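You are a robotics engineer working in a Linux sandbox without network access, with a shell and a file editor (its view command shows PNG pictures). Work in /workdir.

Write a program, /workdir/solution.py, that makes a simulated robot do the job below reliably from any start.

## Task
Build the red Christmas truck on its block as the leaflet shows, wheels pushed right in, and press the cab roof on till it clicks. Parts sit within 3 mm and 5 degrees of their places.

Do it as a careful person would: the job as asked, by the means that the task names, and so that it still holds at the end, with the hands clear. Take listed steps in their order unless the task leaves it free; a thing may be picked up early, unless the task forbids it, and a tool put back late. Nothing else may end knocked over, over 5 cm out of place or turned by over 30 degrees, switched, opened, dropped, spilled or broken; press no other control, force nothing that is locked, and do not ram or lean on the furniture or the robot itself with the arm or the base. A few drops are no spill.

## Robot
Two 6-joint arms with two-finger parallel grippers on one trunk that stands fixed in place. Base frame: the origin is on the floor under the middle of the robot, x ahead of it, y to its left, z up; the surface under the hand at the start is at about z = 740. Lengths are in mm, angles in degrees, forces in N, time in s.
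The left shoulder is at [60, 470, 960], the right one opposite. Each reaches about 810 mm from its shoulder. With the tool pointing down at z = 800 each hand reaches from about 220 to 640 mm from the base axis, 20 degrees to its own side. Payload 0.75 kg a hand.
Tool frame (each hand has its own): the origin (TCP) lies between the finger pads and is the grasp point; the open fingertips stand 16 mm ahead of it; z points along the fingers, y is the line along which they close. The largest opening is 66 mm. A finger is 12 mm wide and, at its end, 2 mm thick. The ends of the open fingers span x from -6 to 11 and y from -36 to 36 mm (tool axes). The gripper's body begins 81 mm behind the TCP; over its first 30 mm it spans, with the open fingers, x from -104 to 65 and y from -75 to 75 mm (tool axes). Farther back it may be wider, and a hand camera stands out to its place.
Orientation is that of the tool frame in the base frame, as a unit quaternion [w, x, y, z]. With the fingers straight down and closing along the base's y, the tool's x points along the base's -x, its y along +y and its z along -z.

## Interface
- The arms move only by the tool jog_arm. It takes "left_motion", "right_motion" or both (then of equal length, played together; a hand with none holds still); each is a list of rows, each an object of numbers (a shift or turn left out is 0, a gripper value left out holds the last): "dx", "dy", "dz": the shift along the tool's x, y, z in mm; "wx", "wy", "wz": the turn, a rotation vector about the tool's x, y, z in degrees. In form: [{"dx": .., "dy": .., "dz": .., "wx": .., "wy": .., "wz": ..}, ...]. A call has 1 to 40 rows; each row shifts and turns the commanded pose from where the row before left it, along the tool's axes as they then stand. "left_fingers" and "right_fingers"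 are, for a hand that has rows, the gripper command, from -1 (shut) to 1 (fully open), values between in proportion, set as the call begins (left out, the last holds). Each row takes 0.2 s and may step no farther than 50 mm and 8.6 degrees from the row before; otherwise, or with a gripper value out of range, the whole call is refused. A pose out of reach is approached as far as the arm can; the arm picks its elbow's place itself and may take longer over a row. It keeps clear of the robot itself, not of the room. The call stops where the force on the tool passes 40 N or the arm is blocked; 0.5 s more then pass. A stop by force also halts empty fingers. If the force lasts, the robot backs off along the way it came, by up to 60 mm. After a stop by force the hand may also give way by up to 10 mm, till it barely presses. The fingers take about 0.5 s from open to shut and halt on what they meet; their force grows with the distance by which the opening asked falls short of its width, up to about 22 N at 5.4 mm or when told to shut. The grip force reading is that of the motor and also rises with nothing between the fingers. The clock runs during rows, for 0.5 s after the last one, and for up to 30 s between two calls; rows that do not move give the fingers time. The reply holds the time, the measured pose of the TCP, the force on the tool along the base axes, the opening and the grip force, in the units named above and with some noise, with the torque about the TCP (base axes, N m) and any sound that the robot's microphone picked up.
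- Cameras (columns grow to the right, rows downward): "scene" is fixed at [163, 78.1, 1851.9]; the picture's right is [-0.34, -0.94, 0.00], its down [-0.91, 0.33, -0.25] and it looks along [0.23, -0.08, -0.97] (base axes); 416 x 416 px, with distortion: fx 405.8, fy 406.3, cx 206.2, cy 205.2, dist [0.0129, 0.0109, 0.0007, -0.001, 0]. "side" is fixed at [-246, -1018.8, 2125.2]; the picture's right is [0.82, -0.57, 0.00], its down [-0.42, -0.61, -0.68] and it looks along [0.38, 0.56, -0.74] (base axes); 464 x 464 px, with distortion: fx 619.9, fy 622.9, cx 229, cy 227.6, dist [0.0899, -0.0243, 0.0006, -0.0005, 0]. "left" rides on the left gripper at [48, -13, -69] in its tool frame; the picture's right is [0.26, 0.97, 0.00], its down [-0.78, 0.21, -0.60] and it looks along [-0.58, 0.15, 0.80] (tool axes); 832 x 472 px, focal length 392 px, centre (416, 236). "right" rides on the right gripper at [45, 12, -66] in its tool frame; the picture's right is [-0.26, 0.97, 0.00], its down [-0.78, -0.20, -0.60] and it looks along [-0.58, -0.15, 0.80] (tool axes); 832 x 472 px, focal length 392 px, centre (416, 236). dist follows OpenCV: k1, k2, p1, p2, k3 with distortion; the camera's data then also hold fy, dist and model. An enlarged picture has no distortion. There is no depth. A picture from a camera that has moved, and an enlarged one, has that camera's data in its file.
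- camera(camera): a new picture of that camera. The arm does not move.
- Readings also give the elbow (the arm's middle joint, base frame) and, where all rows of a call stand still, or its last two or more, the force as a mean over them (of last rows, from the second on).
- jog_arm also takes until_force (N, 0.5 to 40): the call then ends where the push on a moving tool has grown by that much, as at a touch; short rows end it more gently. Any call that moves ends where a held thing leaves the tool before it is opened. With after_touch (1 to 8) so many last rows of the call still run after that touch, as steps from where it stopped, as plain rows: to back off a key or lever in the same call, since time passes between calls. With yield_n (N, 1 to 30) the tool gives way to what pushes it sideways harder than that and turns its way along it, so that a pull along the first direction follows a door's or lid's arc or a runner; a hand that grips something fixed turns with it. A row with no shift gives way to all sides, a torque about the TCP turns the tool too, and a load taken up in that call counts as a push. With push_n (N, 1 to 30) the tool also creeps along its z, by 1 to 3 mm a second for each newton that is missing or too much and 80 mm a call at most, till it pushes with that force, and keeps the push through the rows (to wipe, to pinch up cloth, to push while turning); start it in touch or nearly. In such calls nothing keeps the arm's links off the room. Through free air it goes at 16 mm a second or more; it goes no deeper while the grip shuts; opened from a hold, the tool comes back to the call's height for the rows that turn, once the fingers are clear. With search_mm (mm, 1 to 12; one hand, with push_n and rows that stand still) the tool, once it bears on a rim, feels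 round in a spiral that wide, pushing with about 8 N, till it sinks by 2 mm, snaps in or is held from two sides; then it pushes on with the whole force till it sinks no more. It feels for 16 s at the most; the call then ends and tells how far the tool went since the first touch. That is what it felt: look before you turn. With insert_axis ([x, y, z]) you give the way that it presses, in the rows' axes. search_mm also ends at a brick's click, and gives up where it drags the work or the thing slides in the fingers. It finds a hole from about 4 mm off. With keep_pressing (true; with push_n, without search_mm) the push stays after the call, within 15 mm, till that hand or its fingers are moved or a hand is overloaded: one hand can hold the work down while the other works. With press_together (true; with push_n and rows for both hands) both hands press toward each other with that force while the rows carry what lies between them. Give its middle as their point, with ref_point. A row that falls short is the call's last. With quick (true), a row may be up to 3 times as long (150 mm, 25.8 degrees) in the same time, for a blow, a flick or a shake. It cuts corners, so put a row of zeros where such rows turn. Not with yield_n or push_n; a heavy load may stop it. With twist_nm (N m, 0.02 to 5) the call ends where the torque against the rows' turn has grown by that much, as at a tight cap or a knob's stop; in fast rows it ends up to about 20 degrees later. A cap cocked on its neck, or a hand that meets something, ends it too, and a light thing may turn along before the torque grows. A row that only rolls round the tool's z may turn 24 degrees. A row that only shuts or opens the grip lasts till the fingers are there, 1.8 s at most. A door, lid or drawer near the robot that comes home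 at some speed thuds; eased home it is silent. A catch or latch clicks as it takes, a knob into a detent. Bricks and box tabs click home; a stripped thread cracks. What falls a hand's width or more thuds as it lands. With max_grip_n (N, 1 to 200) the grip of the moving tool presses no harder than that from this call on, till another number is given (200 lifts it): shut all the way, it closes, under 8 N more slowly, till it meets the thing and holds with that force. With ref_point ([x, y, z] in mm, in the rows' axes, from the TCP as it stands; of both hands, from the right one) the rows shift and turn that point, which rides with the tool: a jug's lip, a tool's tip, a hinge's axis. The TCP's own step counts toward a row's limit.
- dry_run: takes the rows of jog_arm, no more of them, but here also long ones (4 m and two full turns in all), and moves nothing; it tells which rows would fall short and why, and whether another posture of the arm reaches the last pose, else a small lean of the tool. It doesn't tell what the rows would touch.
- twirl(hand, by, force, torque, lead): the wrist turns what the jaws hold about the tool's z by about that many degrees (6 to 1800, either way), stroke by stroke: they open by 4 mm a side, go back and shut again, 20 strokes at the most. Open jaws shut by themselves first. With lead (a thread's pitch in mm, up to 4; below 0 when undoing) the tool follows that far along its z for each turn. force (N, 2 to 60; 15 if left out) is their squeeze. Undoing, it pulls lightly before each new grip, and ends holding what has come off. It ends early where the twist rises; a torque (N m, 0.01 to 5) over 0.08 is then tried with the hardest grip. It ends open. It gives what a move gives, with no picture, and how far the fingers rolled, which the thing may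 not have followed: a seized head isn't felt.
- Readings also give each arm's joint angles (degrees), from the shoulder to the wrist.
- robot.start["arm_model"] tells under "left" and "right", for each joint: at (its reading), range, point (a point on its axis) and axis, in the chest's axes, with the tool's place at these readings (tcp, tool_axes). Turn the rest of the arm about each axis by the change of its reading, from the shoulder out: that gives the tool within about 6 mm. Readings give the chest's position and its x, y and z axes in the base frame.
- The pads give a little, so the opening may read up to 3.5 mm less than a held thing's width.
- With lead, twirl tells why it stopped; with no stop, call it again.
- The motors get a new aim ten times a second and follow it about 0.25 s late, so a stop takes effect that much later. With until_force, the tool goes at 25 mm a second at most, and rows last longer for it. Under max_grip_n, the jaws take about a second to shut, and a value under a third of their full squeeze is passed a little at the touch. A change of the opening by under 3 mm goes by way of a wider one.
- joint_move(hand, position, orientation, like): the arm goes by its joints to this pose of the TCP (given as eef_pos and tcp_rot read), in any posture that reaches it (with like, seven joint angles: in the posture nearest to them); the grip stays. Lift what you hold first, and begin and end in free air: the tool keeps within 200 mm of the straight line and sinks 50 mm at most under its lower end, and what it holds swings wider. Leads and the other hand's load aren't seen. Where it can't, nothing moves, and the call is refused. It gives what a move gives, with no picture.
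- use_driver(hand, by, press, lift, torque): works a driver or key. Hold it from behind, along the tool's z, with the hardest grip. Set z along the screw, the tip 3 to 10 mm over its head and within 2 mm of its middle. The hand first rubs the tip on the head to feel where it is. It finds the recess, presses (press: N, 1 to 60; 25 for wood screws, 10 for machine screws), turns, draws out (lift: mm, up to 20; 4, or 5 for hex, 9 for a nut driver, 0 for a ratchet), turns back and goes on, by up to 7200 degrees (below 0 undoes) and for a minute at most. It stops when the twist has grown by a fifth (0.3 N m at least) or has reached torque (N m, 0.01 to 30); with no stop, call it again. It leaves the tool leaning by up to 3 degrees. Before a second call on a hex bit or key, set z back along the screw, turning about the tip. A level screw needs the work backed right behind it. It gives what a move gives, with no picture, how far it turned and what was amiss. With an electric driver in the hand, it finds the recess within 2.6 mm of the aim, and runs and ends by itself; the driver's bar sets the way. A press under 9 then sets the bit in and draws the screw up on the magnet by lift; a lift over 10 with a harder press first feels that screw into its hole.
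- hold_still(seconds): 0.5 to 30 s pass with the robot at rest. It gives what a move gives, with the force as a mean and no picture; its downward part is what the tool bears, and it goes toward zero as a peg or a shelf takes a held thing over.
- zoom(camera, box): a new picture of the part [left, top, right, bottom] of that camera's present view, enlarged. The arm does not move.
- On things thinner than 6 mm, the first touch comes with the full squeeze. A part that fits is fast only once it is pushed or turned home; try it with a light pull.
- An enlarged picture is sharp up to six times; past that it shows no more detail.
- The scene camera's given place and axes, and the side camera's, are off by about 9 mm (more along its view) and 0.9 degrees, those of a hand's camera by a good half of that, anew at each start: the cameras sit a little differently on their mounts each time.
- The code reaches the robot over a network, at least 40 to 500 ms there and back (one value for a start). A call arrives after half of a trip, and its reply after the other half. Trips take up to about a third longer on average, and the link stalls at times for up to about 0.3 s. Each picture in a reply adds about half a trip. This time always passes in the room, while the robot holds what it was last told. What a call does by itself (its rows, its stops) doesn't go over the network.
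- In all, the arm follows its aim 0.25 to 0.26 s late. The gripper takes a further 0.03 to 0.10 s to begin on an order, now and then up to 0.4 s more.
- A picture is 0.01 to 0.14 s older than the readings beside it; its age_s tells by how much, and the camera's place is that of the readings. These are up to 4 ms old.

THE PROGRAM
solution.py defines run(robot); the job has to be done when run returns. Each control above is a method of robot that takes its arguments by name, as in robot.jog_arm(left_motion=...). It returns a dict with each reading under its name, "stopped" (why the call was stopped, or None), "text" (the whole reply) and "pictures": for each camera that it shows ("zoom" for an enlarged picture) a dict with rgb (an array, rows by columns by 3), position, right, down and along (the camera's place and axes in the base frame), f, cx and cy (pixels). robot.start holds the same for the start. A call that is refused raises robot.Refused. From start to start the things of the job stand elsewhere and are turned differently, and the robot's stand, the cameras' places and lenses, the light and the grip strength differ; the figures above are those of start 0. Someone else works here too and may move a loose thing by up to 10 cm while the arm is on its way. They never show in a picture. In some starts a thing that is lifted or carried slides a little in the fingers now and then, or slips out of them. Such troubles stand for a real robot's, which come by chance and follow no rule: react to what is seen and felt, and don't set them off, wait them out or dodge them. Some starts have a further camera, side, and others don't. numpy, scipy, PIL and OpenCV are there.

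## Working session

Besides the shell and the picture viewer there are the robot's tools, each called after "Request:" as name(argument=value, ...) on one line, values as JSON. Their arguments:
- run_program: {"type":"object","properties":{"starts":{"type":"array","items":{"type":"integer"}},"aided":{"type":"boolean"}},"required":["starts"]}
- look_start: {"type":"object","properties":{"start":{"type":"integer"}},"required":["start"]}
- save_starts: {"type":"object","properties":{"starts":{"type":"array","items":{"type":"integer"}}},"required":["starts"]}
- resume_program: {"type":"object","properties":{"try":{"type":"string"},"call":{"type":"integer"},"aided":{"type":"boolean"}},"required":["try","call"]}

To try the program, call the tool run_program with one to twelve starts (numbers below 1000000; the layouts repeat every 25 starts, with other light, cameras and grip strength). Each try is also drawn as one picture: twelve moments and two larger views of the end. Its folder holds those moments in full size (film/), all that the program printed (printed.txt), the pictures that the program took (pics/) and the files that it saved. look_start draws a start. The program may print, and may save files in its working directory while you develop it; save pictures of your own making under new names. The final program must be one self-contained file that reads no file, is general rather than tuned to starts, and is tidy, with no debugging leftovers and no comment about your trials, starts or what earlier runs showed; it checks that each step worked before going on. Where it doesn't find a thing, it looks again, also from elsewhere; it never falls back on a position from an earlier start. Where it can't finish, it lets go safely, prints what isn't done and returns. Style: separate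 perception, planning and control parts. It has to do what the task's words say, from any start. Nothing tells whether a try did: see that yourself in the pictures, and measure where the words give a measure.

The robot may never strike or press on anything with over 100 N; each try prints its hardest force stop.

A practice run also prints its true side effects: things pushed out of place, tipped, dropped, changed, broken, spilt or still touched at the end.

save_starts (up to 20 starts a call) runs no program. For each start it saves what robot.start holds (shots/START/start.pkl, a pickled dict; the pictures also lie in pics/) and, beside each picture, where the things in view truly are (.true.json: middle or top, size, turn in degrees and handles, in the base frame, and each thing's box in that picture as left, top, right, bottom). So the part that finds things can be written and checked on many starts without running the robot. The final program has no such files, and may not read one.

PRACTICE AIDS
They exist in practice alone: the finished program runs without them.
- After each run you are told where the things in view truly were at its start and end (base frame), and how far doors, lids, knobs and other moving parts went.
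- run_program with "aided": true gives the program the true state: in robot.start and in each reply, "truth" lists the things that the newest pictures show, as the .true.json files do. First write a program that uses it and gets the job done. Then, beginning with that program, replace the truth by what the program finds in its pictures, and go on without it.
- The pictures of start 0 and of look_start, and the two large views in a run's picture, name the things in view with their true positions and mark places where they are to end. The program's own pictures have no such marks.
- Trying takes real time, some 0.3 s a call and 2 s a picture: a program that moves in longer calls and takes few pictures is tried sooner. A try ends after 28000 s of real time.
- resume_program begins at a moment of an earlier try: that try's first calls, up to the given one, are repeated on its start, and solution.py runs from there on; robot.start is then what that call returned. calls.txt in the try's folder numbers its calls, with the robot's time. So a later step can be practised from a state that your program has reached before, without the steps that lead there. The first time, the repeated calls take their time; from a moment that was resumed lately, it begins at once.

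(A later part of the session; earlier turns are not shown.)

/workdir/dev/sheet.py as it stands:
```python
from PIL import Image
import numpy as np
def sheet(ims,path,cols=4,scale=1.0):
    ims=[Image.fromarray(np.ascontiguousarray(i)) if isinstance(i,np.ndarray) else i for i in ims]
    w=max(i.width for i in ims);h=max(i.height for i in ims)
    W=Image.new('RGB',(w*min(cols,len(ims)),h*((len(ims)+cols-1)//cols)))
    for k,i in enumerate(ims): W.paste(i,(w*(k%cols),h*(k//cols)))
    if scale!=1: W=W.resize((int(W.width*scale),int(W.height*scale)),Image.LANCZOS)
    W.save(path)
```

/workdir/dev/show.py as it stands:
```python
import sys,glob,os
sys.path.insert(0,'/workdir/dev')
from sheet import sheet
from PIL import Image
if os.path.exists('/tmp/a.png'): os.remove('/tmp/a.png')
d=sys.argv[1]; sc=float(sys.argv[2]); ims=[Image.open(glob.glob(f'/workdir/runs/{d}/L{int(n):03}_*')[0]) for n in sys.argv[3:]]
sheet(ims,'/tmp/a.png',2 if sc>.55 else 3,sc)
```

```bash
cd /workdir && cat src/55_survey.py && python dev/show.py 031_start46 0.8 166 167 168 169
```

```text
# ======================================================================================
# Perception: finding the board and the loose parts
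# ======================================================================================

BOARD_HEIGHT = 749
BENCH_LOW, BENCH_HIGH = np.array([-225, -470]), np.array([330, 430])


def likelihood(tones, expected, brightness_spread, colour_spread):
    spread = np.concatenate([np.full(np.shape(expected)[:-1] + (1,), brightness_spread),
                             colour_spread * (1 + 1.6 * np.abs(expected[..., 1:]))], -1)
    return np.exp(-0.5 * np.sum(((tones - expected) / spread) ** 2, -1)) / spread.prod(-1)


def blurred(image, width):
    return cv2.GaussianBlur(image.astype(np.float32), (0, 0), width)


class Finder:
    """Looks in one view for loose parts, where the colours are not those of the things known."""

    CELL = 1.7
    SURE, FAIR = 0.6, 0.38

    def __init__(self, world, view):
        self.world, self.view = world, view
        self.eye = view.camera.pose[:3, 3]
        self.shrink = self.CELL * view.focal[0] / self.eye[2]
        self.ground, self.props = Relief(world.things), Relief([])
        self.props.height = cv2.dilate(self.ground.height, np.ones((9, 9)))
        self.ground.height = cv2.erode(self.ground.height, np.ones((5, 5)))
        rgb = cv2.resize(view.rgb, None, fx=1 / self.shrink, fy=1 / self.shrink, interpolation=cv2.INTER_AREA)
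        size = rgb.shape[:2]
        self.rays = view.rays((np.indices(size)[::-1].reshape(2, -1).T + 0.5) * self.shrink - 0.5)
        met = [cast(world.things + view.screens, self.eye, rays) for rays in np.array_split(self.rays, 20)]
        depth, material, normal, _ = (np.concatenate(column) for column in zip(*met))
        spots = apply(inv(world.bench.pose), self.eye + depth[:, None] * self.rays)
        off_board = norm(np.maximum(np.abs(spots) - (175, 305, 130), 0), axis=1)
        on_bench = (np.all((spots[:, :2] > BENCH_LOW) & (spots[:, :2] < BENCH_HIGH), 1)
                    & ((spots[:, 2] < 40) | (off_board == 0)) & (material != ROBOT))
        self.chance = (on_bench * np.exp(-off_board / 150)).reshape(size)
        self.material = material.reshape(size)
        colours = shaded(material, normal).reshape(*size, 3)
        plain = np.isin(self.material, (BOARD, TABLE)) & (self.chance > 0)
        self.tones = tone(rgb * (np.median(colours[plain] / (rgb[plain] + 1.0), 0) if plain.any() else 1))
        self.usual = self._background(tone(colours))
        self._evidence = {}

    def _background(self, expected):
        """How likely each pixel is without a part there, in the light that falls about it or in shadow."""
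        for material in (BOARD, TABLE):
            here = self.material == material
            if here.any():
                offset = self.tones - expected
                typical = np.median(offset[here], 0)
                fits = (here & (norm(offset - typical, axis=-1) < 0.2))[..., None]
                expected[here] += ((blurred(offset * fits, 18) + 0.02 * typical)
                                   / (blurred(fits, 18)[..., None] + 0.02))[here]
        plain = np.isin(self.material, (BOARD, TABLE))
        return 1 + np.where(plain, 0.8 * likelihood(self.tones, expected, 0.05, 0.04)
                            + 0.2 * likelihood(self.tones, expected - 0.25 * X, 0.16, 0.06),
                            likelihood(self.tones, expected, 0.2, 0.07))

    def evidence(self, material):
        """How much each pixel speaks for a side face and for a top face of this material."""
        if material not in self._evidence:
            side, top = tone(shaded([material] * 2, np.array([X, Z])))
            odds = np.array([likelihood(self.tones, side, 0.2, 0.07), likelihood(self.tones, top, 0.14, 0.07)])
            self._evidence[material] = np.clip(np.log((0.3 + odds) / self.usual) - 0.7, -2, 2)
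        taken = cv2.dilate((self.material == material).astype(np.uint8), np.ones((3, 3))) > 0
        return np.where(taken, np.minimum(self._evidence[material], -0.3), self._evidence[material])

    def claim(self, part):
        self.world.parts.append(part)
        _, material, _, owner = cast([part], self.eye, self.rays)
        self.material = np.where(owner >= 0, material, self.material.ravel()).reshape(self.material.shape)

    def _seeds(self, kind):
        """The rays to the likeliest spots: patches of the part's colour and of about its size."""
        material = np.bincount(kind.shape.skin(5)[2]).argmax()
        signs = np.maximum(self.evidence(material), 0).mean(0)
        width = np.median(kind.shape.high - kind.shape.low) / 3.5 / self.CELL
        blobs = ((blurred(signs, width) - blurred(signs, 2.5 * width)) * self.chance).astype(np.float32)
        for _ in range(10):
            row, column = np.unravel_index(blobs.argmax(), blobs.shape)
            if blobs[row, column] > 0.03:
                yield self.rays[blobs.argmax()]
            cv2.circle(blobs, (int(column), int(row)), int(0.7 * kind.shape.radius / self.CELL), 0, -1)

    @staticmethod
    def _offsets(shape, turns):
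        points = np.vstack([shape.skin(shape.radius / 5)[0], shape.corners[::len(shape.corners) // 60 + 1]])
        return (points - shape.middle) @ np.swapaxes(turns, 1, 2)

    def _lowered(self, shape, turns, rays):
        """Poses with the part's middle on these rays, as low as what is under it allows."""
        offsets = self._offsets(shape, turns)
        heights = -offsets[..., 2].min(1)
        for again in (True, True, False):
            middles = self.eye + rays * ((heights - self.eye[2]) / rays[:, 2])[:, None]
            if again:
                heights = (self.ground.under(middles[:, None] + offsets) - offsets[..., 2]).max(1)
        poses = np.tile(np.eye(4), (len(rays), 1, 1))
        poses[:, :3, :3], poses[:, :3, 3] = turns, middles - turns @ shape.middle
        return poses

    def _imbalance(self, shape, poses):
        """From 0 where a part would stay as it is, to 1 where it would surely topple."""
        offsets = self._offsets(shape, poses[:, :3, :3])
        points = apply_all(poses, shape.middle[None]) + offsets
        gaps = np.maximum(points[..., 2] - self.props.under(points) - 1, 0)
        sideways = rot(np.outer(range(0, 360, 30), Z)) @ X
        borne = (offsets @ sideways.T - 5 * gaps[..., None]).max(1).min(1)
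        return np.clip(-borne / 8, 0, 1)

    def _maps(self, shape, blur):
        materials = np.unique(shape.skin(shape.radius / 11)[2])
        return materials, np.array([[blurred(face, blur / self.CELL) for face in self.evidence(material)]
                                    for material in materials])

    def _cover(self, shape, poses, maps):
        """The evidence at points of the part's skin for each pose, and the area that each point shows."""
        points, normals, materials = shape.skin(shape.radius / 11)
        points, normals = apply_all(poses, points), normals @ np.swapaxes(poses[:, :3, :3], 1, 2)
        facing = np.einsum("nmk,nk->nm", normals, unit(self.eye - poses[:, :3, 3]))
        cells = np.clip(((self.view.project(points)[0] + 0.5) / self.shrink).astype(int),
                        0, np.subtract(self.material.shape[::-1], 1))
        return (maps[1][np.searchsorted(maps[0], materials), (normals[..., 2] > 0.5).astype(int),
                        cells[..., 1], cells[..., 0]], np.maximum(facing, 0))

    def guesses(self, kind, seed):
        """A few unlike poses near a seed in which the part covers much of its colour.

        Upright, lying and leaning poses are bred apart, since they often look much alike.
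        """
        shape, random, count = kind.shape, np.random.default_rng(0), 3000
        reach = self.eye[2] / -seed[2]
        family = np.arange(count) % 3
        turns = rot(np.outer(random.uniform(0, 360, count), Z))
        turns[family == 1] @= random.choice([swing(up, Z) for up in (X, -X, Y, -Y, -Z)], count // 3)
        turns[family == 2] = Rotation.random(count // 3, random).as_matrix()
        rays = unit(seed + random.normal(size=(count, 3)) * shape.radius / 6 / reach)
        for blur in (5, 3.5, 2.5, 1.8, 1.2, 0.8):
            poses = self._lowered(shape, turns, rays)
            values, areas = self._cover(shape, poses, self._maps(shape, blur))
            scores = np.sum((values + 0.25 * blur - 0.4 * self._imbalance(shape, poses)[:, None]) * areas, 1)
            best = np.concatenate([self._unlike(kind, turns, np.where(family == k, scores, -np.inf), many)
                                   for k, many in enumerate((1 + blur, 1 + 2 * blur, 2 + 3 * blur))])
            parents = np.repeat(best, 30)
            family = family[parents]
            noise = random.normal(size=(len(parents), 6)) * (np.arange(len(parents)) % 30 > 0)[:, None]
            noise[family < 2, 3:5] = 0
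            turns = rot(noise[:, 3:] * (2, 2, 1) * blur / shape.radius / RAD) @ turns[parents]
            rays = unit(rays[parents] + noise[:, :3] * 0.7 * blur / reach)
        return poses[best[scores[best] > 0.4 * scores.max()]]

    @staticmethod
    def _unlike(kind, turns, scores, count):
        """The indices of the best attitudes that are not nearly the same."""
        scores, best = scores.copy(), []
        while len(best) < count and scores.max() > -np.inf:
            best.append(scores.argmax())
            twins = turns[best[-1]] @ kind.twins[:, :3, :3]
            scores[np.einsum("tij,nij->nt", twins, turns).max(1) > 1 + 2 * np.cos(25 * RAD)] = -np.inf
        return np.array(best)

    def judge(self, part):
        """Brings a part onto its edges and rates it by them and by its colour."""
        fit = Fit([self.view], [part], self.world.things + [part], {part: part.spread})
        match, count = fit.search(300).refine((4, 3), most=300).support()
        values, areas = self._cover(part.shape, part.pose[None], self._maps(part.shape, 0.8))
        filled = np.interp(np.average(values > -1, weights=areas), (0.2, 0.55, 1), (0, 0.85, 1))
        return match * filled * (count > Eyes.FEWEST_POINTS)

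    def _best(self, kind, poses):
        rated = [(0.0, None)]
        for where in poses:
            part = Part(kind, where)
            is_level = np.abs(where[2, :3]).max() > 0.9999
            part.loosen(1.2, 1 if is_level else 3, 2 if is_level else 8, 3)
            favour = (0.02 * is_level + 0.02 * (where[2, 2] > 0.99)
                      + 0.1 * any(where is held for held in HOLDERS.get(kind, []))
                      - 0.08 * self._imbalance(kind.shape, where[None])[0])
            rated.append((self.judge(part) + favour, part))
        return max(rated, key=lambda pair: pair[0])

    def find(self, kind):
        """Adds the parts of this kind that the world lacks, as far as they show."""
        world, doubtful = self.world, []
        places = [[where] for where in HOLDERS.get(kind, [])]
        places += [[seat.pose] for seat in world.seats if seat.kind is kind and not seat.part]
        for poses in itertools.chain(places, (self.guesses(kind, seed) for seed in self._seeds(kind))):
            rating, part = self._best(kind, poses)
            if rating > self.SURE:
                self._accept(part, rating)
            elif rating > self.FAIR:
                doubtful.append((rating, part))
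            if not world.lacks(kind):
                return
        for rating, part in sorted(doubtful, key=lambda pair: -pair[0]):
            if world.lacks(kind):
                self._accept(part, rating)

    def _accept(self, part, rating):
        points = apply(part.pose, part.shape.skin(5)[0])
        if all(np.mean(other.shape.distance(apply(inv(other.pose), points)) < 4) < 0.3
               for other in self.world.loose):
            tilt = angle(part.pose[:3, :3] @ part.kind.axis, Z) - angle(part.kind.axis, Z)
            part.match = rating
            part.is_doubtful = rating < self.SURE or abs(tilt) > 5 or part.kind is RAIL
            self.claim(part)

    def find_all(self):
        for kind in (CAB, HOOD, BED_SIDE, ROOF, TREE, WHEEL, TAILGATE, GRILLE, RAIL):
            if self.world.lacks(kind):
                self.find(kind)


def reconsider(world, part, views):
    """Works a doubtful part's pose out afresh from several near views. Tells whether it is there at all."""
    kind, random = part.kind, np.random.default_rng(0)
    world.parts.remove(part)
    finders = [Finder(world, view) for view in views]
    world.parts.append(part)
    places = HOLDERS.get(kind, []) + [seat.pose for seat in world.seats if seat.kind is kind and not seat.part]
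    poses = [part.pose, *(place for place in places if gap(place, part.pose)[0] < 60)]
    for finder in finders:
        poses += list(finder.guesses(kind, unit(part.middle - finder.eye)))
    spread = spread_about(kind.shape.middle, np.eye(3), (2, 2, 2, 8 if kind is RAIL else 4, 4, 4))
    slack = {view.camera: (0.7, 0.7, 0.7, 0.01, 0.01, 0.01) for view in views[1:]}
    skin = cloud(kind.shape, 5)

    def rated(where):
        part.pose = where
        fit = Fit(views, [part], world.things, {part: spread, **slack}).search(400).refine(most=250)
        points = apply(part.pose, skin)
        is_plugged_in = any(gap(place, part.pose)[0] < 4 for place in places)
        lift = 0 if is_plugged_in else np.min(points[:, 2] - finders[0].ground.under(points))
        score = edges_explained(views, part, world.things) * np.interp(lift, (-12, -2, 4, 15), (0.5, 1, 1, 0.6))
        out = score, fit.support()[0], part.pose
        fit.undo()
        return out

    best = []
    for _ in range(3):
        best = sorted(best + [rated(where) for where in poses], key=lambda rating: -rating[0])[:3]
        poses = [twisted(where, twist) for _, _, where in best
                 for twist in random.multivariate_normal(np.zeros(6), 3 * spread, 3)]
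        poses += [where @ kind.lookalike for _, _, where in best if kind.lookalike is not None]
    _, part.match, part.pose = best[0]
    part.spread = spread / 9
    return part.match > 0.53


class Surveyor:
    """Looks over the whole bench with the scene camera, while the arms are out of its way."""

    PIXELS_PER_MM = 1.3

    def __init__(self, robot, world):
        self.robot, self.world = robot, world

    def _overview(self):
        return self.robot.camera(camera="scene")["pictures"]["scene"]

    def _mosaic(self, overview):
        """One sharp view of the bench, put together from enlargements of like exposure."""
        world = self.world
        coarse = View(overview, world.scene_camera)
        zoom = self.PIXELS_PER_MM * norm(world.scene_camera.pose[:3, 3]) / coarse.focal[0]
        spots = np.mgrid[BENCH_LOW[0]:BENCH_HIGH[0]:30j, BENCH_LOW[1]:BENCH_HIGH[1]:40j, 0:1].reshape(3, -1).T
        pixels = np.clip(coarse.project(apply(world.bench.pose, spots))[0], 0, coarse.size - 1)
        low, side = pixels.min(0), np.round(coarse.size / zoom)
        size = (zoom * (pixels.max(0) - low)).astype(int)
        centre, focal = zoom * (coarse.centre - low), zoom * coarse.focal[0]

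        def warped(view):
            scale = focal / view.focal
            return cv2.warpAffine(np.dstack([view.rgb, np.full(view.rgb.shape[:2], 255, np.uint8)]),
                                  np.c_[np.diag(scale), centre - scale * view.centre], size, flags=cv2.INTER_CUBIC)

        rgb = warped(coarse)[..., :3].copy()
        for cell in np.unique((pixels - low) // (side - 3), axis=0):
            corner = np.clip(np.round(low + cell * (side - 3) - 1), 0, coarse.size - side)
            picture = self.robot.zoom(camera="scene", box=[*corner.tolist(), *(corner + side).tolist()])
            tile = warped(View(picture["pictures"]["zoom"], None))
            here = tile[..., 3] == 255
            rgb[here] = np.clip(tile[here, :3] * (rgb[here].mean(0) / tile[here, :3].mean(0)), 0, 255)
        return View({"rgb": rgb, "f": focal, "cx": centre[0] + 0.5, "cy": centre[1] + 0.5}, world.scene_camera)

    @staticmethod
    def _board_middle(overview):
        """Where in the robot's base frame a board-sized patch is warmer in colour than its border."""
        view = View(overview, Frame(camera_pose(overview)))
        spots = np.mgrid[0:1000:5, -700:700:5, BOARD_HEIGHT:BOARD_HEIGHT + 1][..., 0].transpose(1, 2, 0)
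        warmth = sample(view.tones(1), view.project(spots)[0])[..., 2]
        inner, outer = (cv2.boxFilter(warmth, -1, size, normalize=False) for size in ((121, 69), (135, 83)))
        contrast = inner / (121 * 69) - (outer - inner) / (135 * 83 - 121 * 69)
        return spots[50:-50, 70:-70].reshape(-1, 3)[contrast[50:-50, 70:-70].argmax()]

    def _find_leaflet(self, view):
        """Moves the leaflet to where its blank margin is brighter and warmer than the table about it."""
        leaflet, tones = self.world.leaflet, view.tones(1.5)
        depth, width, height = leaflet.shape.high
        slope = unit((depth, 0, height))
        rim = [(y * Y - depth * X, slope) for y in np.linspace(-width, width, 40)]
        rim += [(side * width * Y - depth * X + up * slope, -side * Y) for side in (1, -1) for up in range(0, 150, 10)]
        points, inward = map(np.array, zip(*rim))
        for step, band in ((6, 5), (1, 2.5)):
            poses = np.array([pose((x, y, 0)) @ leaflet.pose @ turn(yaw / 4 * Z)
                              for x, y, yaw in itertools.product(step * np.arange(-10, 11), repeat=3)])
            inner, outer = (sample(tones, view.project(apply_all(poses, points + sign * band * inward))[0])
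                            for sign in (1, -1))
            contrast = (inner - outer).sum(-1)
            is_pale = np.abs(inner - np.median(outer, (0, 1)))[..., 1:].sum(-1) < 0.5
            leaflet.pose = poses[np.sum(np.clip(contrast, -0.1, 0.25) * is_pale, 1).argmax()]

    def find_board(self):
        """Finds where the scene camera and the robot are, seen from the board. Tells whether it did."""
        world, overview = self.world, self._overview()
        given, pivot = camera_pose(overview), Frame()
        world.scene_camera = camera = Frame(pose(-self._board_middle(overview)) @ given, pivot)
        marks, scenery = [world.board, world.chassis], [world.table, world.board, world.chassis]
        for across, swivel in ((20, 4), (8, 1.5)):
            Fit([View(overview, camera)], marks, scenery, {pivot: (across, across, 12, 0.6, 0.6, swivel)}).search()
        view = self._mosaic(overview)
        for _ in range(2):
            fit = Fit([view], marks, scenery, {pivot: (5, 5, 12, 0.7, 0.7, 0.7)}).search().refine()
        camera.attach(world.bench)
        heading = levelled(camera.pose @ inv(given))[:3, :3]
        world.place_robot(pose(camera.pose[:3, 3] - heading @ given[:3, 3], heading))
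        if fit.support()[0] < Eyes.GOOD_MATCH:
            return False
        Fit([view], [world.divider], world.things, {world.divider: (5, 5, 0.1, 0.1, 0.1, 2)}).search().refine()
        self._find_leaflet(view)
        self._find_parts(view)
        return True

    def survey(self):
        view = self._mosaic(self._overview())
        find_slide(self.world, [view], (4, 15, 40))
        self._find_parts(view)

    def _find_parts(self, view):
        world = self.world
        known = world.loose
        world.parts = [part for part in world.parts if part not in known]
        finder = Finder(world, view.freeze(world.arms))
        for part in known:
            part.loosen(1.2, 0.3, 0.5, 2)
            if finder.judge(part) > (finder.SURE + finder.FAIR) / 2:
                finder.claim(part)
        finder.find_all()
        world.jostle_truck(0.5)
        world.needs_survey = False
```

View /tmp/a.png

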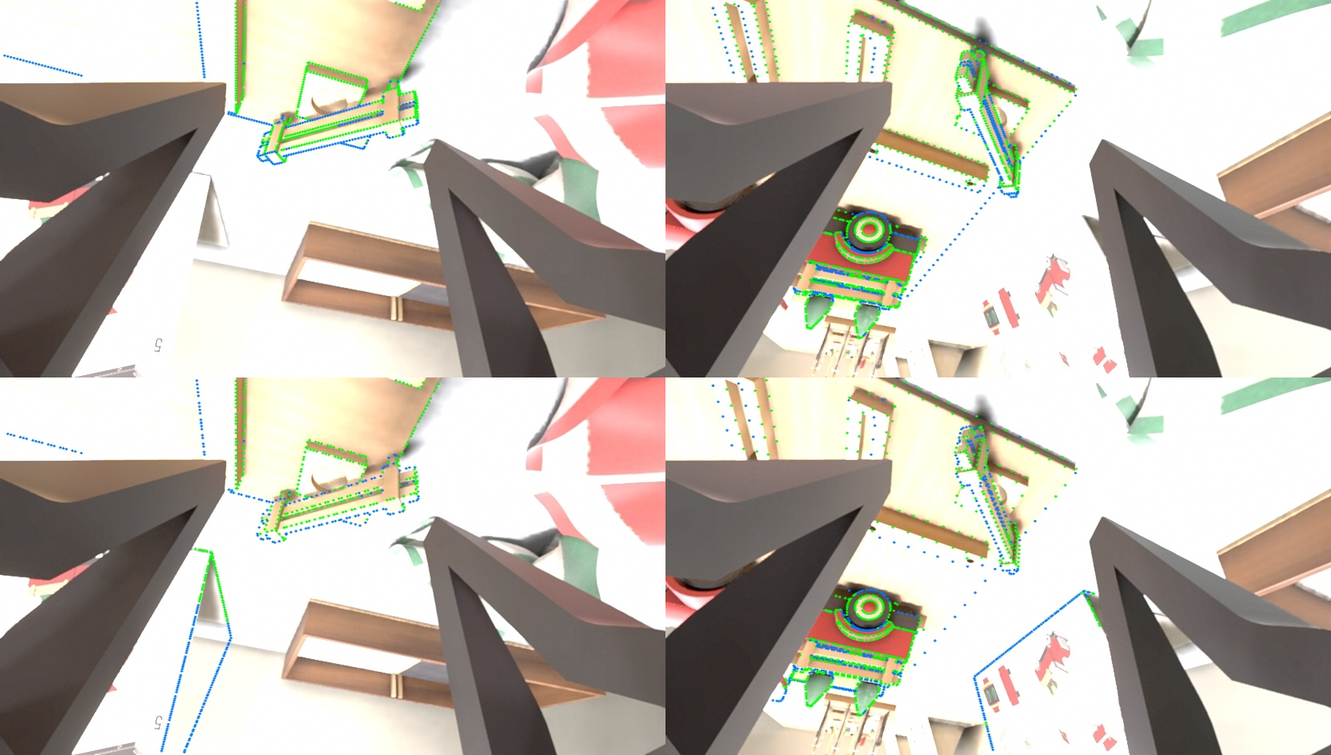

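```bash
cd /workdir && cat src/30_vision.py && cat src/42_eyes.py
```

```text
# ======================================================================================
# Perception: fitting the shapes to pictures
# ======================================================================================

OPPONENT = np.array([(0.25, 0.35, 0.15), (1.6, -1.6, 0), (0, 1.5, -1.5)], np.float32)


def tone(rgb):
    """Log brightness and two log colour ratios; their differences ignore exposure and cast."""
    return np.log(rgb + np.float32(12)) @ OPPONENT.T


def shaded(material, normal):
    """Faces that are turned away from above are darker, and warmer from the board's glow."""
    light = np.interp(normal[:, 2], (-1, 0, 0.7, 1), (0.4, 0.55, 0.93, 1))[:, None]
    return COLOURS[material] * light ** (0.92, 1.03, 1.15)


def sample(image, pixels, mode=cv2.INTER_LINEAR):
    """The image's values at a 2-d array of pixels."""
    return cv2.remap(image, np.asarray(pixels, np.float32), None, mode,
                     borderMode=cv2.BORDER_REPLICATE)


def camera_pose(picture):
    axes = np.stack([picture["right"], picture["down"], picture["along"]], 1)
    return pose(picture["position"], squared_up(axes))


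class View:
    """A picture without distortion, and the frame of the camera that took it."""

    def __init__(self, picture, camera):
        self.camera, self.screens = camera, []
        self.rgb = picture["rgb"]
        self.focal = np.array([picture["f"], picture.get("fy", picture["f"])])
        self.centre = np.array([picture["cx"], picture["cy"]]) - 0.5
        self.size = np.array(self.rgb.shape[1::-1])

    def freeze(self, movers):
        """Keeps the camera, and these bodies that may hide things from it, as they now stand."""
        self.camera = Frame(self.camera.pose)
        self.screens = [Body(body.name, body.shape, body.pose) for body in movers]
        return self

    def project(self, points):
        seen = apply(inv(self.camera.pose), points)
        depth = np.maximum(seen[..., 2], 1e-3)
        return self.centre + self.focal * seen[..., :2] / depth[..., None], depth

    def rays(self, pixels):
        flat = (pixels - self.centre) / self.focal
        return unit(np.c_[flat, np.ones(len(flat))]) @ self.camera.pose[:3, :3].T

    def inside(self, pixels, margin=3):
        return np.all((pixels > margin) & (pixels < self.size - 1 - margin), -1)

    def tones(self, blur, shrink=1):
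        image = self.rgb
        if shrink > 1:
            image = cv2.resize(image, None, fx=1 / shrink, fy=1 / shrink,
                               interpolation=cv2.INTER_AREA)
        return tone(cv2.GaussianBlur(image.astype(np.float32), (0, 0), blur / shrink))


class Outline:
    """The edge points of one body that a view should show, and the contrast due at each."""

    def __init__(self, view, body, scenery, most, spacing=3.0):
        self.view, self.body = view, body
        where, eye = body.pose, view.camera.pose[:3, 3]
        rows = body.shape.edges
        sight = unit(apply(inv(where), eye) - rows[:, :3])
        f1, f2 = np.sum(sight * rows[:, 6:9], 1), np.sum(sight * rows[:, 9:12], 1)
        rows = rows[(f1 * f2 < 0) | ((rows[:, 12] > 0) & (np.minimum(f1, f2) > 0.08))]
        pixels, depth = view.project(apply(where, rows[:, :3]))
        rows = rows[view.inside(pixels) & (depth > 15)]
        self.points, self.tangents = rows[:, :3], rows[:, 3:6]
        if not len(rows):
            return
        self.update()
        run = np.cumsum(np.minimum(rows[:, 13] * self.stretch, 3 * spacing))
        self.keep(np.diff(run // max(spacing, run[-1] / most), prepend=0) > 0)
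        count = len(self.points)
        side = 2.0 * self.normals
        depth, material, normal, owner = (
            value.reshape((3, count) + value.shape[1:]) for value in cast(scenery + view.screens, eye, view.rays(
                np.vstack([self.pixels, self.pixels - side, self.pixels + side]))))
        distance = norm(apply(where, self.points) - eye, axis=1)
        self.sides = [tone(shaded(material[k], normal[k])) for k in (1, 2)]
        self.contrast = self.sides[1] - self.sides[0]
        self.materials = material[1:].T
        alike = ((material[1] == material[2]) & (np.sum(normal[1] * normal[2], 1) > 0.8)
                 & (np.abs(depth[1] - depth[2]) < 6))
        shown = (depth[0] > distance - 1.5) & ~alike
        if body.shape.solids[0].material != ROBOT:
            shown &= np.all(material != ROBOT, 0)
        self.contrast, self.materials = self.contrast[shown], self.materials[shown]
        self.sides = [side[shown] for side in self.sides]
        self.keep(shown)

    def __len__(self):
        return len(self.points)

    def keep(self, which):
        self.points, self.tangents = self.points[which], self.tangents[which]
        self.update()

    def update(self):
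        where = self.body.pose
        self.pixels, self.depth = self.view.project(apply(where, self.points))
        along = self.view.project(apply(where, self.points + 0.1 * self.tangents))[0] - self.pixels
        self.stretch = 10 * norm(along, axis=1)
        self.normals = unit(along[:, ::-1] * (1, -1))

    def jacobian(self, frames):
        """How each pixel moves with a twist of each frame: points x 2 x 6 frames."""
        camera = self.view.camera.pose
        points = apply(self.body.pose, self.points)
        flat = (self.pixels - self.view.centre) / self.view.focal
        by_world = (camera[:3, :2].T - flat[:, :, None] * camera[:3, 2]) * (
            self.view.focal / self.depth[:, None])[:, :, None]
        out = np.zeros((len(points), 2, 6 * len(frames)))
        for k, frame in enumerate(frames):
            sign = int(self.body.rides_on(frame)) - int(self.view.camera.rides_on(frame))
            if sign:
                where = frame.pose
                by_shift = sign * by_world @ where[:3, :3]
                out[:, :, 6 * k:6 * k + 3] = by_shift
                out[:, :, 6 * k + 3:6 * k + 6] = RAD * np.cross(
                    apply(inv(where), points)[:, None], by_shift)
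        return out

    def find_edges(self, reach):
        """Looks across the outline for the likeliest few edges at each point."""
        steps = np.arange(-reach - 3, reach + 4)
        along = self.normals[:, ::-1] * (1, -1)
        line = self.pixels[:, None] + steps[:, None] * self.normals[:, None]
        rgb = np.mean([sample(self.view.rgb, line + k * along[:, None]) for k in (-1.5, -0.5, 0.5, 1.5)],
                      0, dtype=np.float32)
        tones = tone(rgb)
        slope = norm(rgb[:, 2:] - rgb[:, :-2], axis=-1)
        before, here, after = slope[:, 1:-3], slope[:, 2:-2], slope[:, 3:-1]
        step = tones[:, 5:-1] - tones[:, 1:-5]
        sharp = norm(tones[:, 4:-2] - tones[:, 2:-4], axis=-1)
        wide = norm(tones[:, 6:] - tones[:, :-6], axis=-1)
        size, due = norm(step, axis=-1), norm(self.contrast, axis=1)[:, None]
        agreement = np.sum(step * self.contrast[:, None], -1) / (size * due + 1e-6)
        trust = np.minimum(6 * due ** 2, 3) * np.all(self.materials != UNKNOWN, 1)[:, None]
        merit = (sharp ** 2 / (sharp ** 2 + (0.05 + 0.22 * due) ** 2) * np.exp(trust * (agreement - 1))
                 * np.clip(3.5 * sharp / (wide + 0.01) - 1, 0.1, 1)
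                 * ((here >= before) & (here > after) & (here > 5)))
        offset = steps[3:-3] + 0.5 * (after - before) / np.maximum(2 * here - before - after, 1e-3)
        best = np.argsort(-merit, 1)[:, :3]
        self.merit = np.take_along_axis(merit, best, 1)
        offset = np.clip(np.take_along_axis(offset, best, 1), -99, 99)
        self.found = self.pixels[:, None] + offset[:, :, None] * self.normals[:, None]

    def residuals(self, width):
        """Distance to the edge found at each point, and how much it is to be believed."""
        offset = np.sum((self.found - self.pixels[:, None]) * self.normals[:, None], -1)
        weight = self.merit * np.exp(-0.5 * (offset / width) ** 2)
        total = weight.sum(1)
        return (weight * offset).sum(1) / (total + 1e-9), total / (total + 0.15)


class Fit:
    """Moves some frames until the outlines of the bodies lie on the edges in the views.

    `free` maps each frame to its uncertainty: six deviations along its own axes, or a covariance.
    """

    def __init__(self, views, bodies, scenery, free):
        self.views, self.bodies, self.scenery = views, bodies, scenery
        self.frames = list(free)
        self.origins = [frame.local.copy() for frame in self.frames]
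        self.prior = np.zeros((6 * len(free),) * 2)
        for k, spread in enumerate(free.values()):
            spread = np.asarray(spread, float)
            self.prior[6 * k:6 * k + 6, 6 * k:6 * k + 6] = (
                np.diag(spread ** 2) if spread.ndim == 1 else spread)
        self.covariance = self.prior
        self.outlines = []

    def trace(self, most):
        outlines = [Outline(view, body, self.scenery, most)
                    for view in self.views for body in self.bodies]
        self.outlines = [outline for outline in outlines if len(outline)]
        return bool(self.outlines)

    def move(self, step):
        for frame, twist in zip(self.frames, step.reshape(-1, 6)):
            frame.local = twisted(frame.local, twist)
        for outline in self.outlines:
            outline.update()

    def moved(self):
        return np.concatenate([twist_between(origin, frame.local)
                               for origin, frame in zip(self.origins, self.frames)])

    def undo(self):
        for origin, frame in zip(self.origins, self.frames):
            frame.local = origin.copy()

    def search(self, tries=1200):
        """Coarse stage: draws poses from the uncertainty and closes in on the best."""
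        if not self.trace(300):
            return self
        random = np.random.default_rng(0)
        root = np.linalg.cholesky(self.prior)
        moves = [(outline.jacobian(self.frames) @ root).astype(np.float32) for outline in self.outlines]
        spread = np.sqrt(np.median(np.concatenate([np.sum(m ** 2, (1, 2)) for m in moves])) / 2)
        width = np.clip(spread / 2.5, 2, 10)
        guesses = random.normal(size=(tries, len(root)))
        guesses[0] = 0
        metric = sum(np.einsum("nik,nil->kl", m, m) for m in moves) / sum(len(m) for m in moves)
        while True:
            shrink = 2 if width > 2.5 else 1
            tones = {view: view.tones(0.6 * width, shrink) for view in {o.view for o in self.outlines}}
            jitter = np.linalg.cholesky(np.linalg.inv(metric / (0.6 * width) ** 2 + 6 * np.eye(len(root))))
            for _ in range(3):
                score = -0.6 * np.sum(guesses ** 2, 1)
                for outline, move in zip(self.outlines, moves):
                    pixels = outline.pixels.astype(np.float32) + (
                        guesses.astype(np.float32) @ move.reshape(-1, len(root)).T).reshape(len(guesses), -1, 2)
                    pixels = (pixels + 0.5) / shrink - 0.5
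                    side = (outline.normals * width * 0.8 / shrink).astype(np.float32)
                    step = sample(tones[outline.view], pixels + side) - sample(tones[outline.view], pixels - side)
                    due = (0.7 * outline.contrast).astype(np.float32)
                    score += np.sum(2 * np.einsum("gnc,nc->gn", step, due) / (
                        np.einsum("gnc,gnc->gn", step, step) + np.sum(due ** 2, 1) + 0.03), 1)
                best = guesses[np.argsort(-score)[:12]]
                guesses = np.vstack([best, best[:4].mean(0), np.repeat(best, np.arange(26, 2, -2), 0)
                                     + random.normal(size=(180, len(root))) @ jitter.T])
            if width <= 2:
                break
            width = max(2, width / 1.8)
        self.move(root @ best[0])
        return self

    def refine(self, reaches=(6, 3), most=700):
        """Fine stage: weighted least squares on the distances to the edges nearby."""
        stiffness = np.linalg.inv(self.prior)
        for reach in reaches:
            if not self.trace(most):
                break
            rows = []
            for outline in self.outlines:
                outline.find_edges(reach)
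                rows.append(np.einsum("ni,nik->nk", outline.normals, outline.jacobian(self.frames)))
            rows = np.vstack(rows)
            for width in np.geomspace(0.6 * reach, 0.9, 6):
                error, weight = np.hstack([o.residuals(width) for o in self.outlines])
                weight = weight / (2.0 + width ** 2)
                self.covariance = np.linalg.inv(stiffness + (rows.T * weight) @ rows)
                self.move(self.covariance @ (rows.T @ (weight * error) - stiffness @ self.moved()))
        return self

    def support(self, *bodies):
        """The share of these bodies' outline that lies on edges, and the number of its points."""
        weights = [o.residuals(1.0)[1] for o in self.outlines if o.body in (bodies or self.bodies)]
        if not weights:
            return 0.0, 0
        weights = np.concatenate(weights)
        return float(weights.mean()), len(weights)


def edges_explained(views, body, scenery):
    """By how many points more of a body's outline lies on edges than chance would have it."""
    outlines = [Outline(view, body, scenery, 3000) for view in views]
    for outline in filter(len, outlines):
        outline.find_edges(3)
    return sum(np.sum(outline.residuals(1.3)[1] - 0.4) for outline in filter(len, outlines))


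def find_slide(world, views, distances):
    """Finds out whether the board has slid on the table, by about one of these distances."""
    before, best, found = world.bench.local, 0.55, None
    marks = [world.board] + [body for body in world.things if body.rides_on(world.chassis)]
    for distance in distances:
        for across in (distance, distance / 4):
            spread = (across, across, 1, 0.05, 0.05, min(across / 5, 3))
            fit = Fit(views, marks, world.scenery, {world.bench: spread}).search(2500).refine()
        if fit.support(world.board)[0] > best:
            best, found = fit.support(world.board)[0] + 0.03, levelled(world.bench.local @ inv(before))
        world.bench.local = before
    if found is not None:
        world.shift_bench(found)


def tell_from_lookalike(views, part, scenery):
    """Turns a part over if it then explains clearly more of the views."""
    if isinstance(part, Part) and part.kind.lookalike is not None:
        before = edges_explained(views, part, scenery)
        part.relabel(part.kind.lookalike)
        if edges_explained(views, part, scenery) < before + 12:
            part.relabel(part.kind.lookalike)


def find_mount(hand):
    """Finds how the camera sits on the hand, from where the open fingers show in its pictures.

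    Returns that pose, and in how many of the pictures both fingers agree with it.
    """
    fingers = [Body("finger", finger_shape(side), pose(side * hand.opening / 2 * Y)) for side in (1, -1)]
    for finger in fingers:
        finger.shape.keep_edges(finger.shape.edges[:, 2] > -35)
    found, known = [], (hand.camera.local - hand.given_mount)[:3, 3]
    for guess, wide in ((known, 0.3), (known, 1), (0 * known, 1.5), (0 * known, 2.5)):
        tool = Frame(pose(guess))
        camera = Frame(hand.given_mount, tool)
        views = [View(picture, camera) for picture in hand.finger_pictures]
        Fit(views, fingers, fingers, {tool: (4 * wide, 3 * wide, 5 * wide, 0.3, 0.3, 0.3)}).search(2500)
        tool.local = pose(tool.local[:3, 3])
        fit = Fit(views, fingers, fingers, {tool: (2, 1.5, 3, 0.3, 0.3, 0.3)}).search().refine((10, 6, 3, 3))
        found.append((np.prod([fit.support(finger)[0] for finger in fingers]), camera.pose, fit))
    _, mount, fit = max(found, key=lambda candidate: candidate[0])
    doubtful = {outline.view for outline in fit.outlines if outline.residuals(1.0)[1].mean() < 0.62}
    return mount, len(fit.views) - len(doubtful)


class Eyes:
    """Keeps the world up to date from the pictures of the hands' cameras."""

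    GOOD_MATCH, FEWEST_POINTS = 0.42, 20

    def __init__(self, robot, world):
        self.robot, self.world = robot, world
        self.last_view, self.surprises = None, 0

    def look(self, hand, subject=None, reply=None):
        """Fits the hand and the things near it to a new picture. Tells whether the subject showed."""
        world, model = self.world, hand.model
        picture = (reply or self.robot.camera(camera=hand.side))["pictures"][hand.side]
        if hand.opening > WIDEST - 0.5 and hand.mount_checks < 3:
            hand.finger_pictures = hand.finger_pictures[-5:] + [picture]
            mount, hand.mount_checks = find_mount(hand)
            hand.remount(mount)
        model.trim = np.eye(4)
        hand.place()
        self.last_view = View(picture, hand.camera)
        views = [self.last_view]
        spread = 2 * model.uncertainty(hand.joints)
        self.surprises = self.surprises + 1 if self._find_hand(views, hand, spread) < 0.5 else 0
        if self.surprises:
            hand.place()
            if self.surprises > 2 or world.chassis.doubt > 1.5:
                find_slide(world, views, (8,))
            spread = spread + np.diag([4, 4, 4, 0, 0, 0])
            self._find_hand(views, hand, spread)
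        near = [world.chassis] + [part for part in world.parts if part.seat or part is subject
                                  or norm((part.middle - hand.tool.pose[:3, 3])[:2]) < 150]
        near = [body for body in near if self._find(views, body, body is subject)]
        self.fit = fit = Fit(views, [world.board, *near], world.scenery,
                             {hand.tool: spread, **{body: body.spread for body in near}})
        fit.refine((6, 3))
        for k, body in enumerate(near, 1):
            body.match = fit.support(body)[0]
            if body.match > self.GOOD_MATCH:
                body.spread = fit.covariance[6 * k:6 * k + 6, 6 * k:6 * k + 6]
            more = 1 if body.match > self.GOOD_MATCH else 4
            body.loosen(*more * np.array((0.2, 0.01, 0.01, 0.1) if body is world.chassis else [0.2] * 4))
        world.chassis.local = levelled(world.chassis.local, DECK)
        model.learn(hand.joints, hand.tool.local,
                    np.linalg.inv(fit.covariance[:6, :6]) - np.linalg.inv(spread))
        self.last_view.freeze(world.arms)
        return subject in near and subject.match > self.GOOD_MATCH

    def _find_hand(self, views, hand, spread):
        world = self.world
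        marks = [world.board] + [body for body in (world.chassis, *world.parts) if body is not hand.held]
        if np.trace(spread[:3, :3]) > 4:
            Fit(views, marks, world.scenery, {hand.tool: spread}).search(1500 if hand.model.sightings else 6000)
            Fit(views, marks, world.scenery, {hand.tool: 0.2 * spread}).search().refine()
        fit = Fit(views, [world.board], world.scenery, {hand.tool: spread}).refine((6,), most=400)
        match, count = fit.support()
        return match if count > 2 * self.FEWEST_POINTS else 1

    def _find(self, views, body, persist):
        """Tells whether a body is in view; one whose place is in doubt is brought onto its edges."""
        scenery = self.world.scenery
        riders = [other for other in self.world.things if other.rides_on(body)]
        body.match = None
        if sum(len(Outline(views[0], rider, scenery, 100)) for rider in riders) < self.FEWEST_POINTS:
            return False
        if body.doubt < 0.8 and not persist:
            return True
        body.match, found, before = 0, None, body.local
        tries = [(1, 0), (8, 0), (50, 0)][:3 if persist else 1]
        if persist and any(body is hand.held for hand in self.world.hands):
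            tries += [(8, side * swung) for swung in range(15, 91, 15) for side in (1, -1)]
        for wider, swung in tries:
            body.local = pose(PAD, rot(swung * Y)) @ pose(-PAD) @ before
            fit = Fit(views, riders, scenery, {body: wider * body.spread})
            searched = wider > 1 or body.doubt >= 0.8
            if searched:
                fit.search(500 if wider == 1 else 2500)
            match, count = fit.refine((6, 3), most=300).support()
            if count >= self.FEWEST_POINTS and match > max(body.match + 1.8 / np.sqrt(count), 0.6 * bool(swung)):
                body.match, found = match, searched and (body.local, wider * body.spread)
            body.local = before
            if body.match > (0.62 if wider < 50 else 0.48):
                break
        if found and body.match > self.GOOD_MATCH:
            body.local, body.spread = found
            tell_from_lookalike(views, body, scenery)
        return body.match > self.GOOD_MATCH
```

```bash
cd /workdir && cat dev/ck.py && grep -n "in%\|in{" -B6 -A14 dev/hook.py | head -70; ls dev
```

```text
# exec this, then J=ck('025_start27', n or None for last)
import os,sys,glob
os.makedirs('/tmp/ck_start0',exist_ok=True); os.chdir('/tmp/ck_start0')
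exec(compile(''.join(open(f).read() for f in sorted(glob.glob('/workdir/src/*.py')))+'\n'+open('/workdir/dev/hook.py').read(),'all.py','exec'))
def ck(run,n=None):
    N=sorted(int(f.split('ck')[-1][:-4]) for f in glob.glob(f'/workdir/runs/{run}/ck*.pkl')); n=N[-1] if n is None else min(N,key=lambda k:abs(k-n))
    J=load_state(f'/workdir/runs/{run}/ck{n}.pkl')
    for w in J.workers: w.planner=Planner(w.hand)
    for p in J.world.parts: p.times_aside=getattr(p,'times_aside',0)
    J.planners=[w.planner for w in J.workers]
    return J
54-@wrap(Surveyor,'_find_parts')
55-def _(f,s,v):
56-    W=s.world; old=list(W.parts); save_state((W,v),f"sv{_G['n']}.pkl"); t0=_t.process_time(); f(s,v); dt=_t.process_time()-t0; _draw(W,v,'survey')
57-    say(f"SURVEY L{_G['n']} {dt:.0f}s",report(W,truth_of(int(os.getcwd().split('start')[-1]))) if not old else f"lost {[_pt(p) for p in old if p not in W.parts]} new {[_pt(p) for p in W.parts if p not in old]} lacks {[k.name for k in KINDS if W.lacks(k)]}")
58-_rc=reconsider
59-def reconsider(W,p,V):
60:    if 'robot' in _G: save_state((W,p,V),f"in{_G['n']}.pkl")
61-    a=_pt(p); t0=_t.process_time(); ok=_rc(W,p,V); dt=_t.process_time()-t0; [_draw(W,v,'inspect') for v in V]; say(f"INSPECT L{_G['n']} {dt:.0f}s",a,'->',_pt(p)); return ok
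62-_nc=next_carry
63-def next_carry(pl,w,seat):
64-    t0=_t.process_time(); r=_nc(pl,w,seat); say('==',seat.name,f'{_t.process_time()-t0:.1f}s',r and f'{r[0].name} {r[0].middle.round()} cost {r[1].cost:.0f} {describe(r[1],seat if r[2] else None)}'); return r
65-import pickle as _pk
66-REC=[]; _G['calls']=0
67-class _Rob:
68-    def __init__(s,r): s._r=r; s.start=r.start; s.Refused=r.Refused
69-    def __getattr__(s,n):
70-        f=getattr(s._r,n)
71-        def g(**k):
72-            _G['calls']+=1; return f(**k)
73-        return g
74-@wrap(Arm,'_rows')
__pycache__
a1.py
a2.py
a3.py
a4.py
a5.py
build.py
cal.pkl
cal.py
ck.py
crop.py
dims.py
e1.py
ed.py
fake.py
fr.py
hook.py
ik1.py
ins1.py
kit_kw.py
lg.sh
lib.py
mount.py
plan.py
plan2.py
plan3.py
plan4.py
sheet.py
show.py
sum.py
sv.py
t5.py
t6.py
trav.py
truthsurvey.py
x0.py
```

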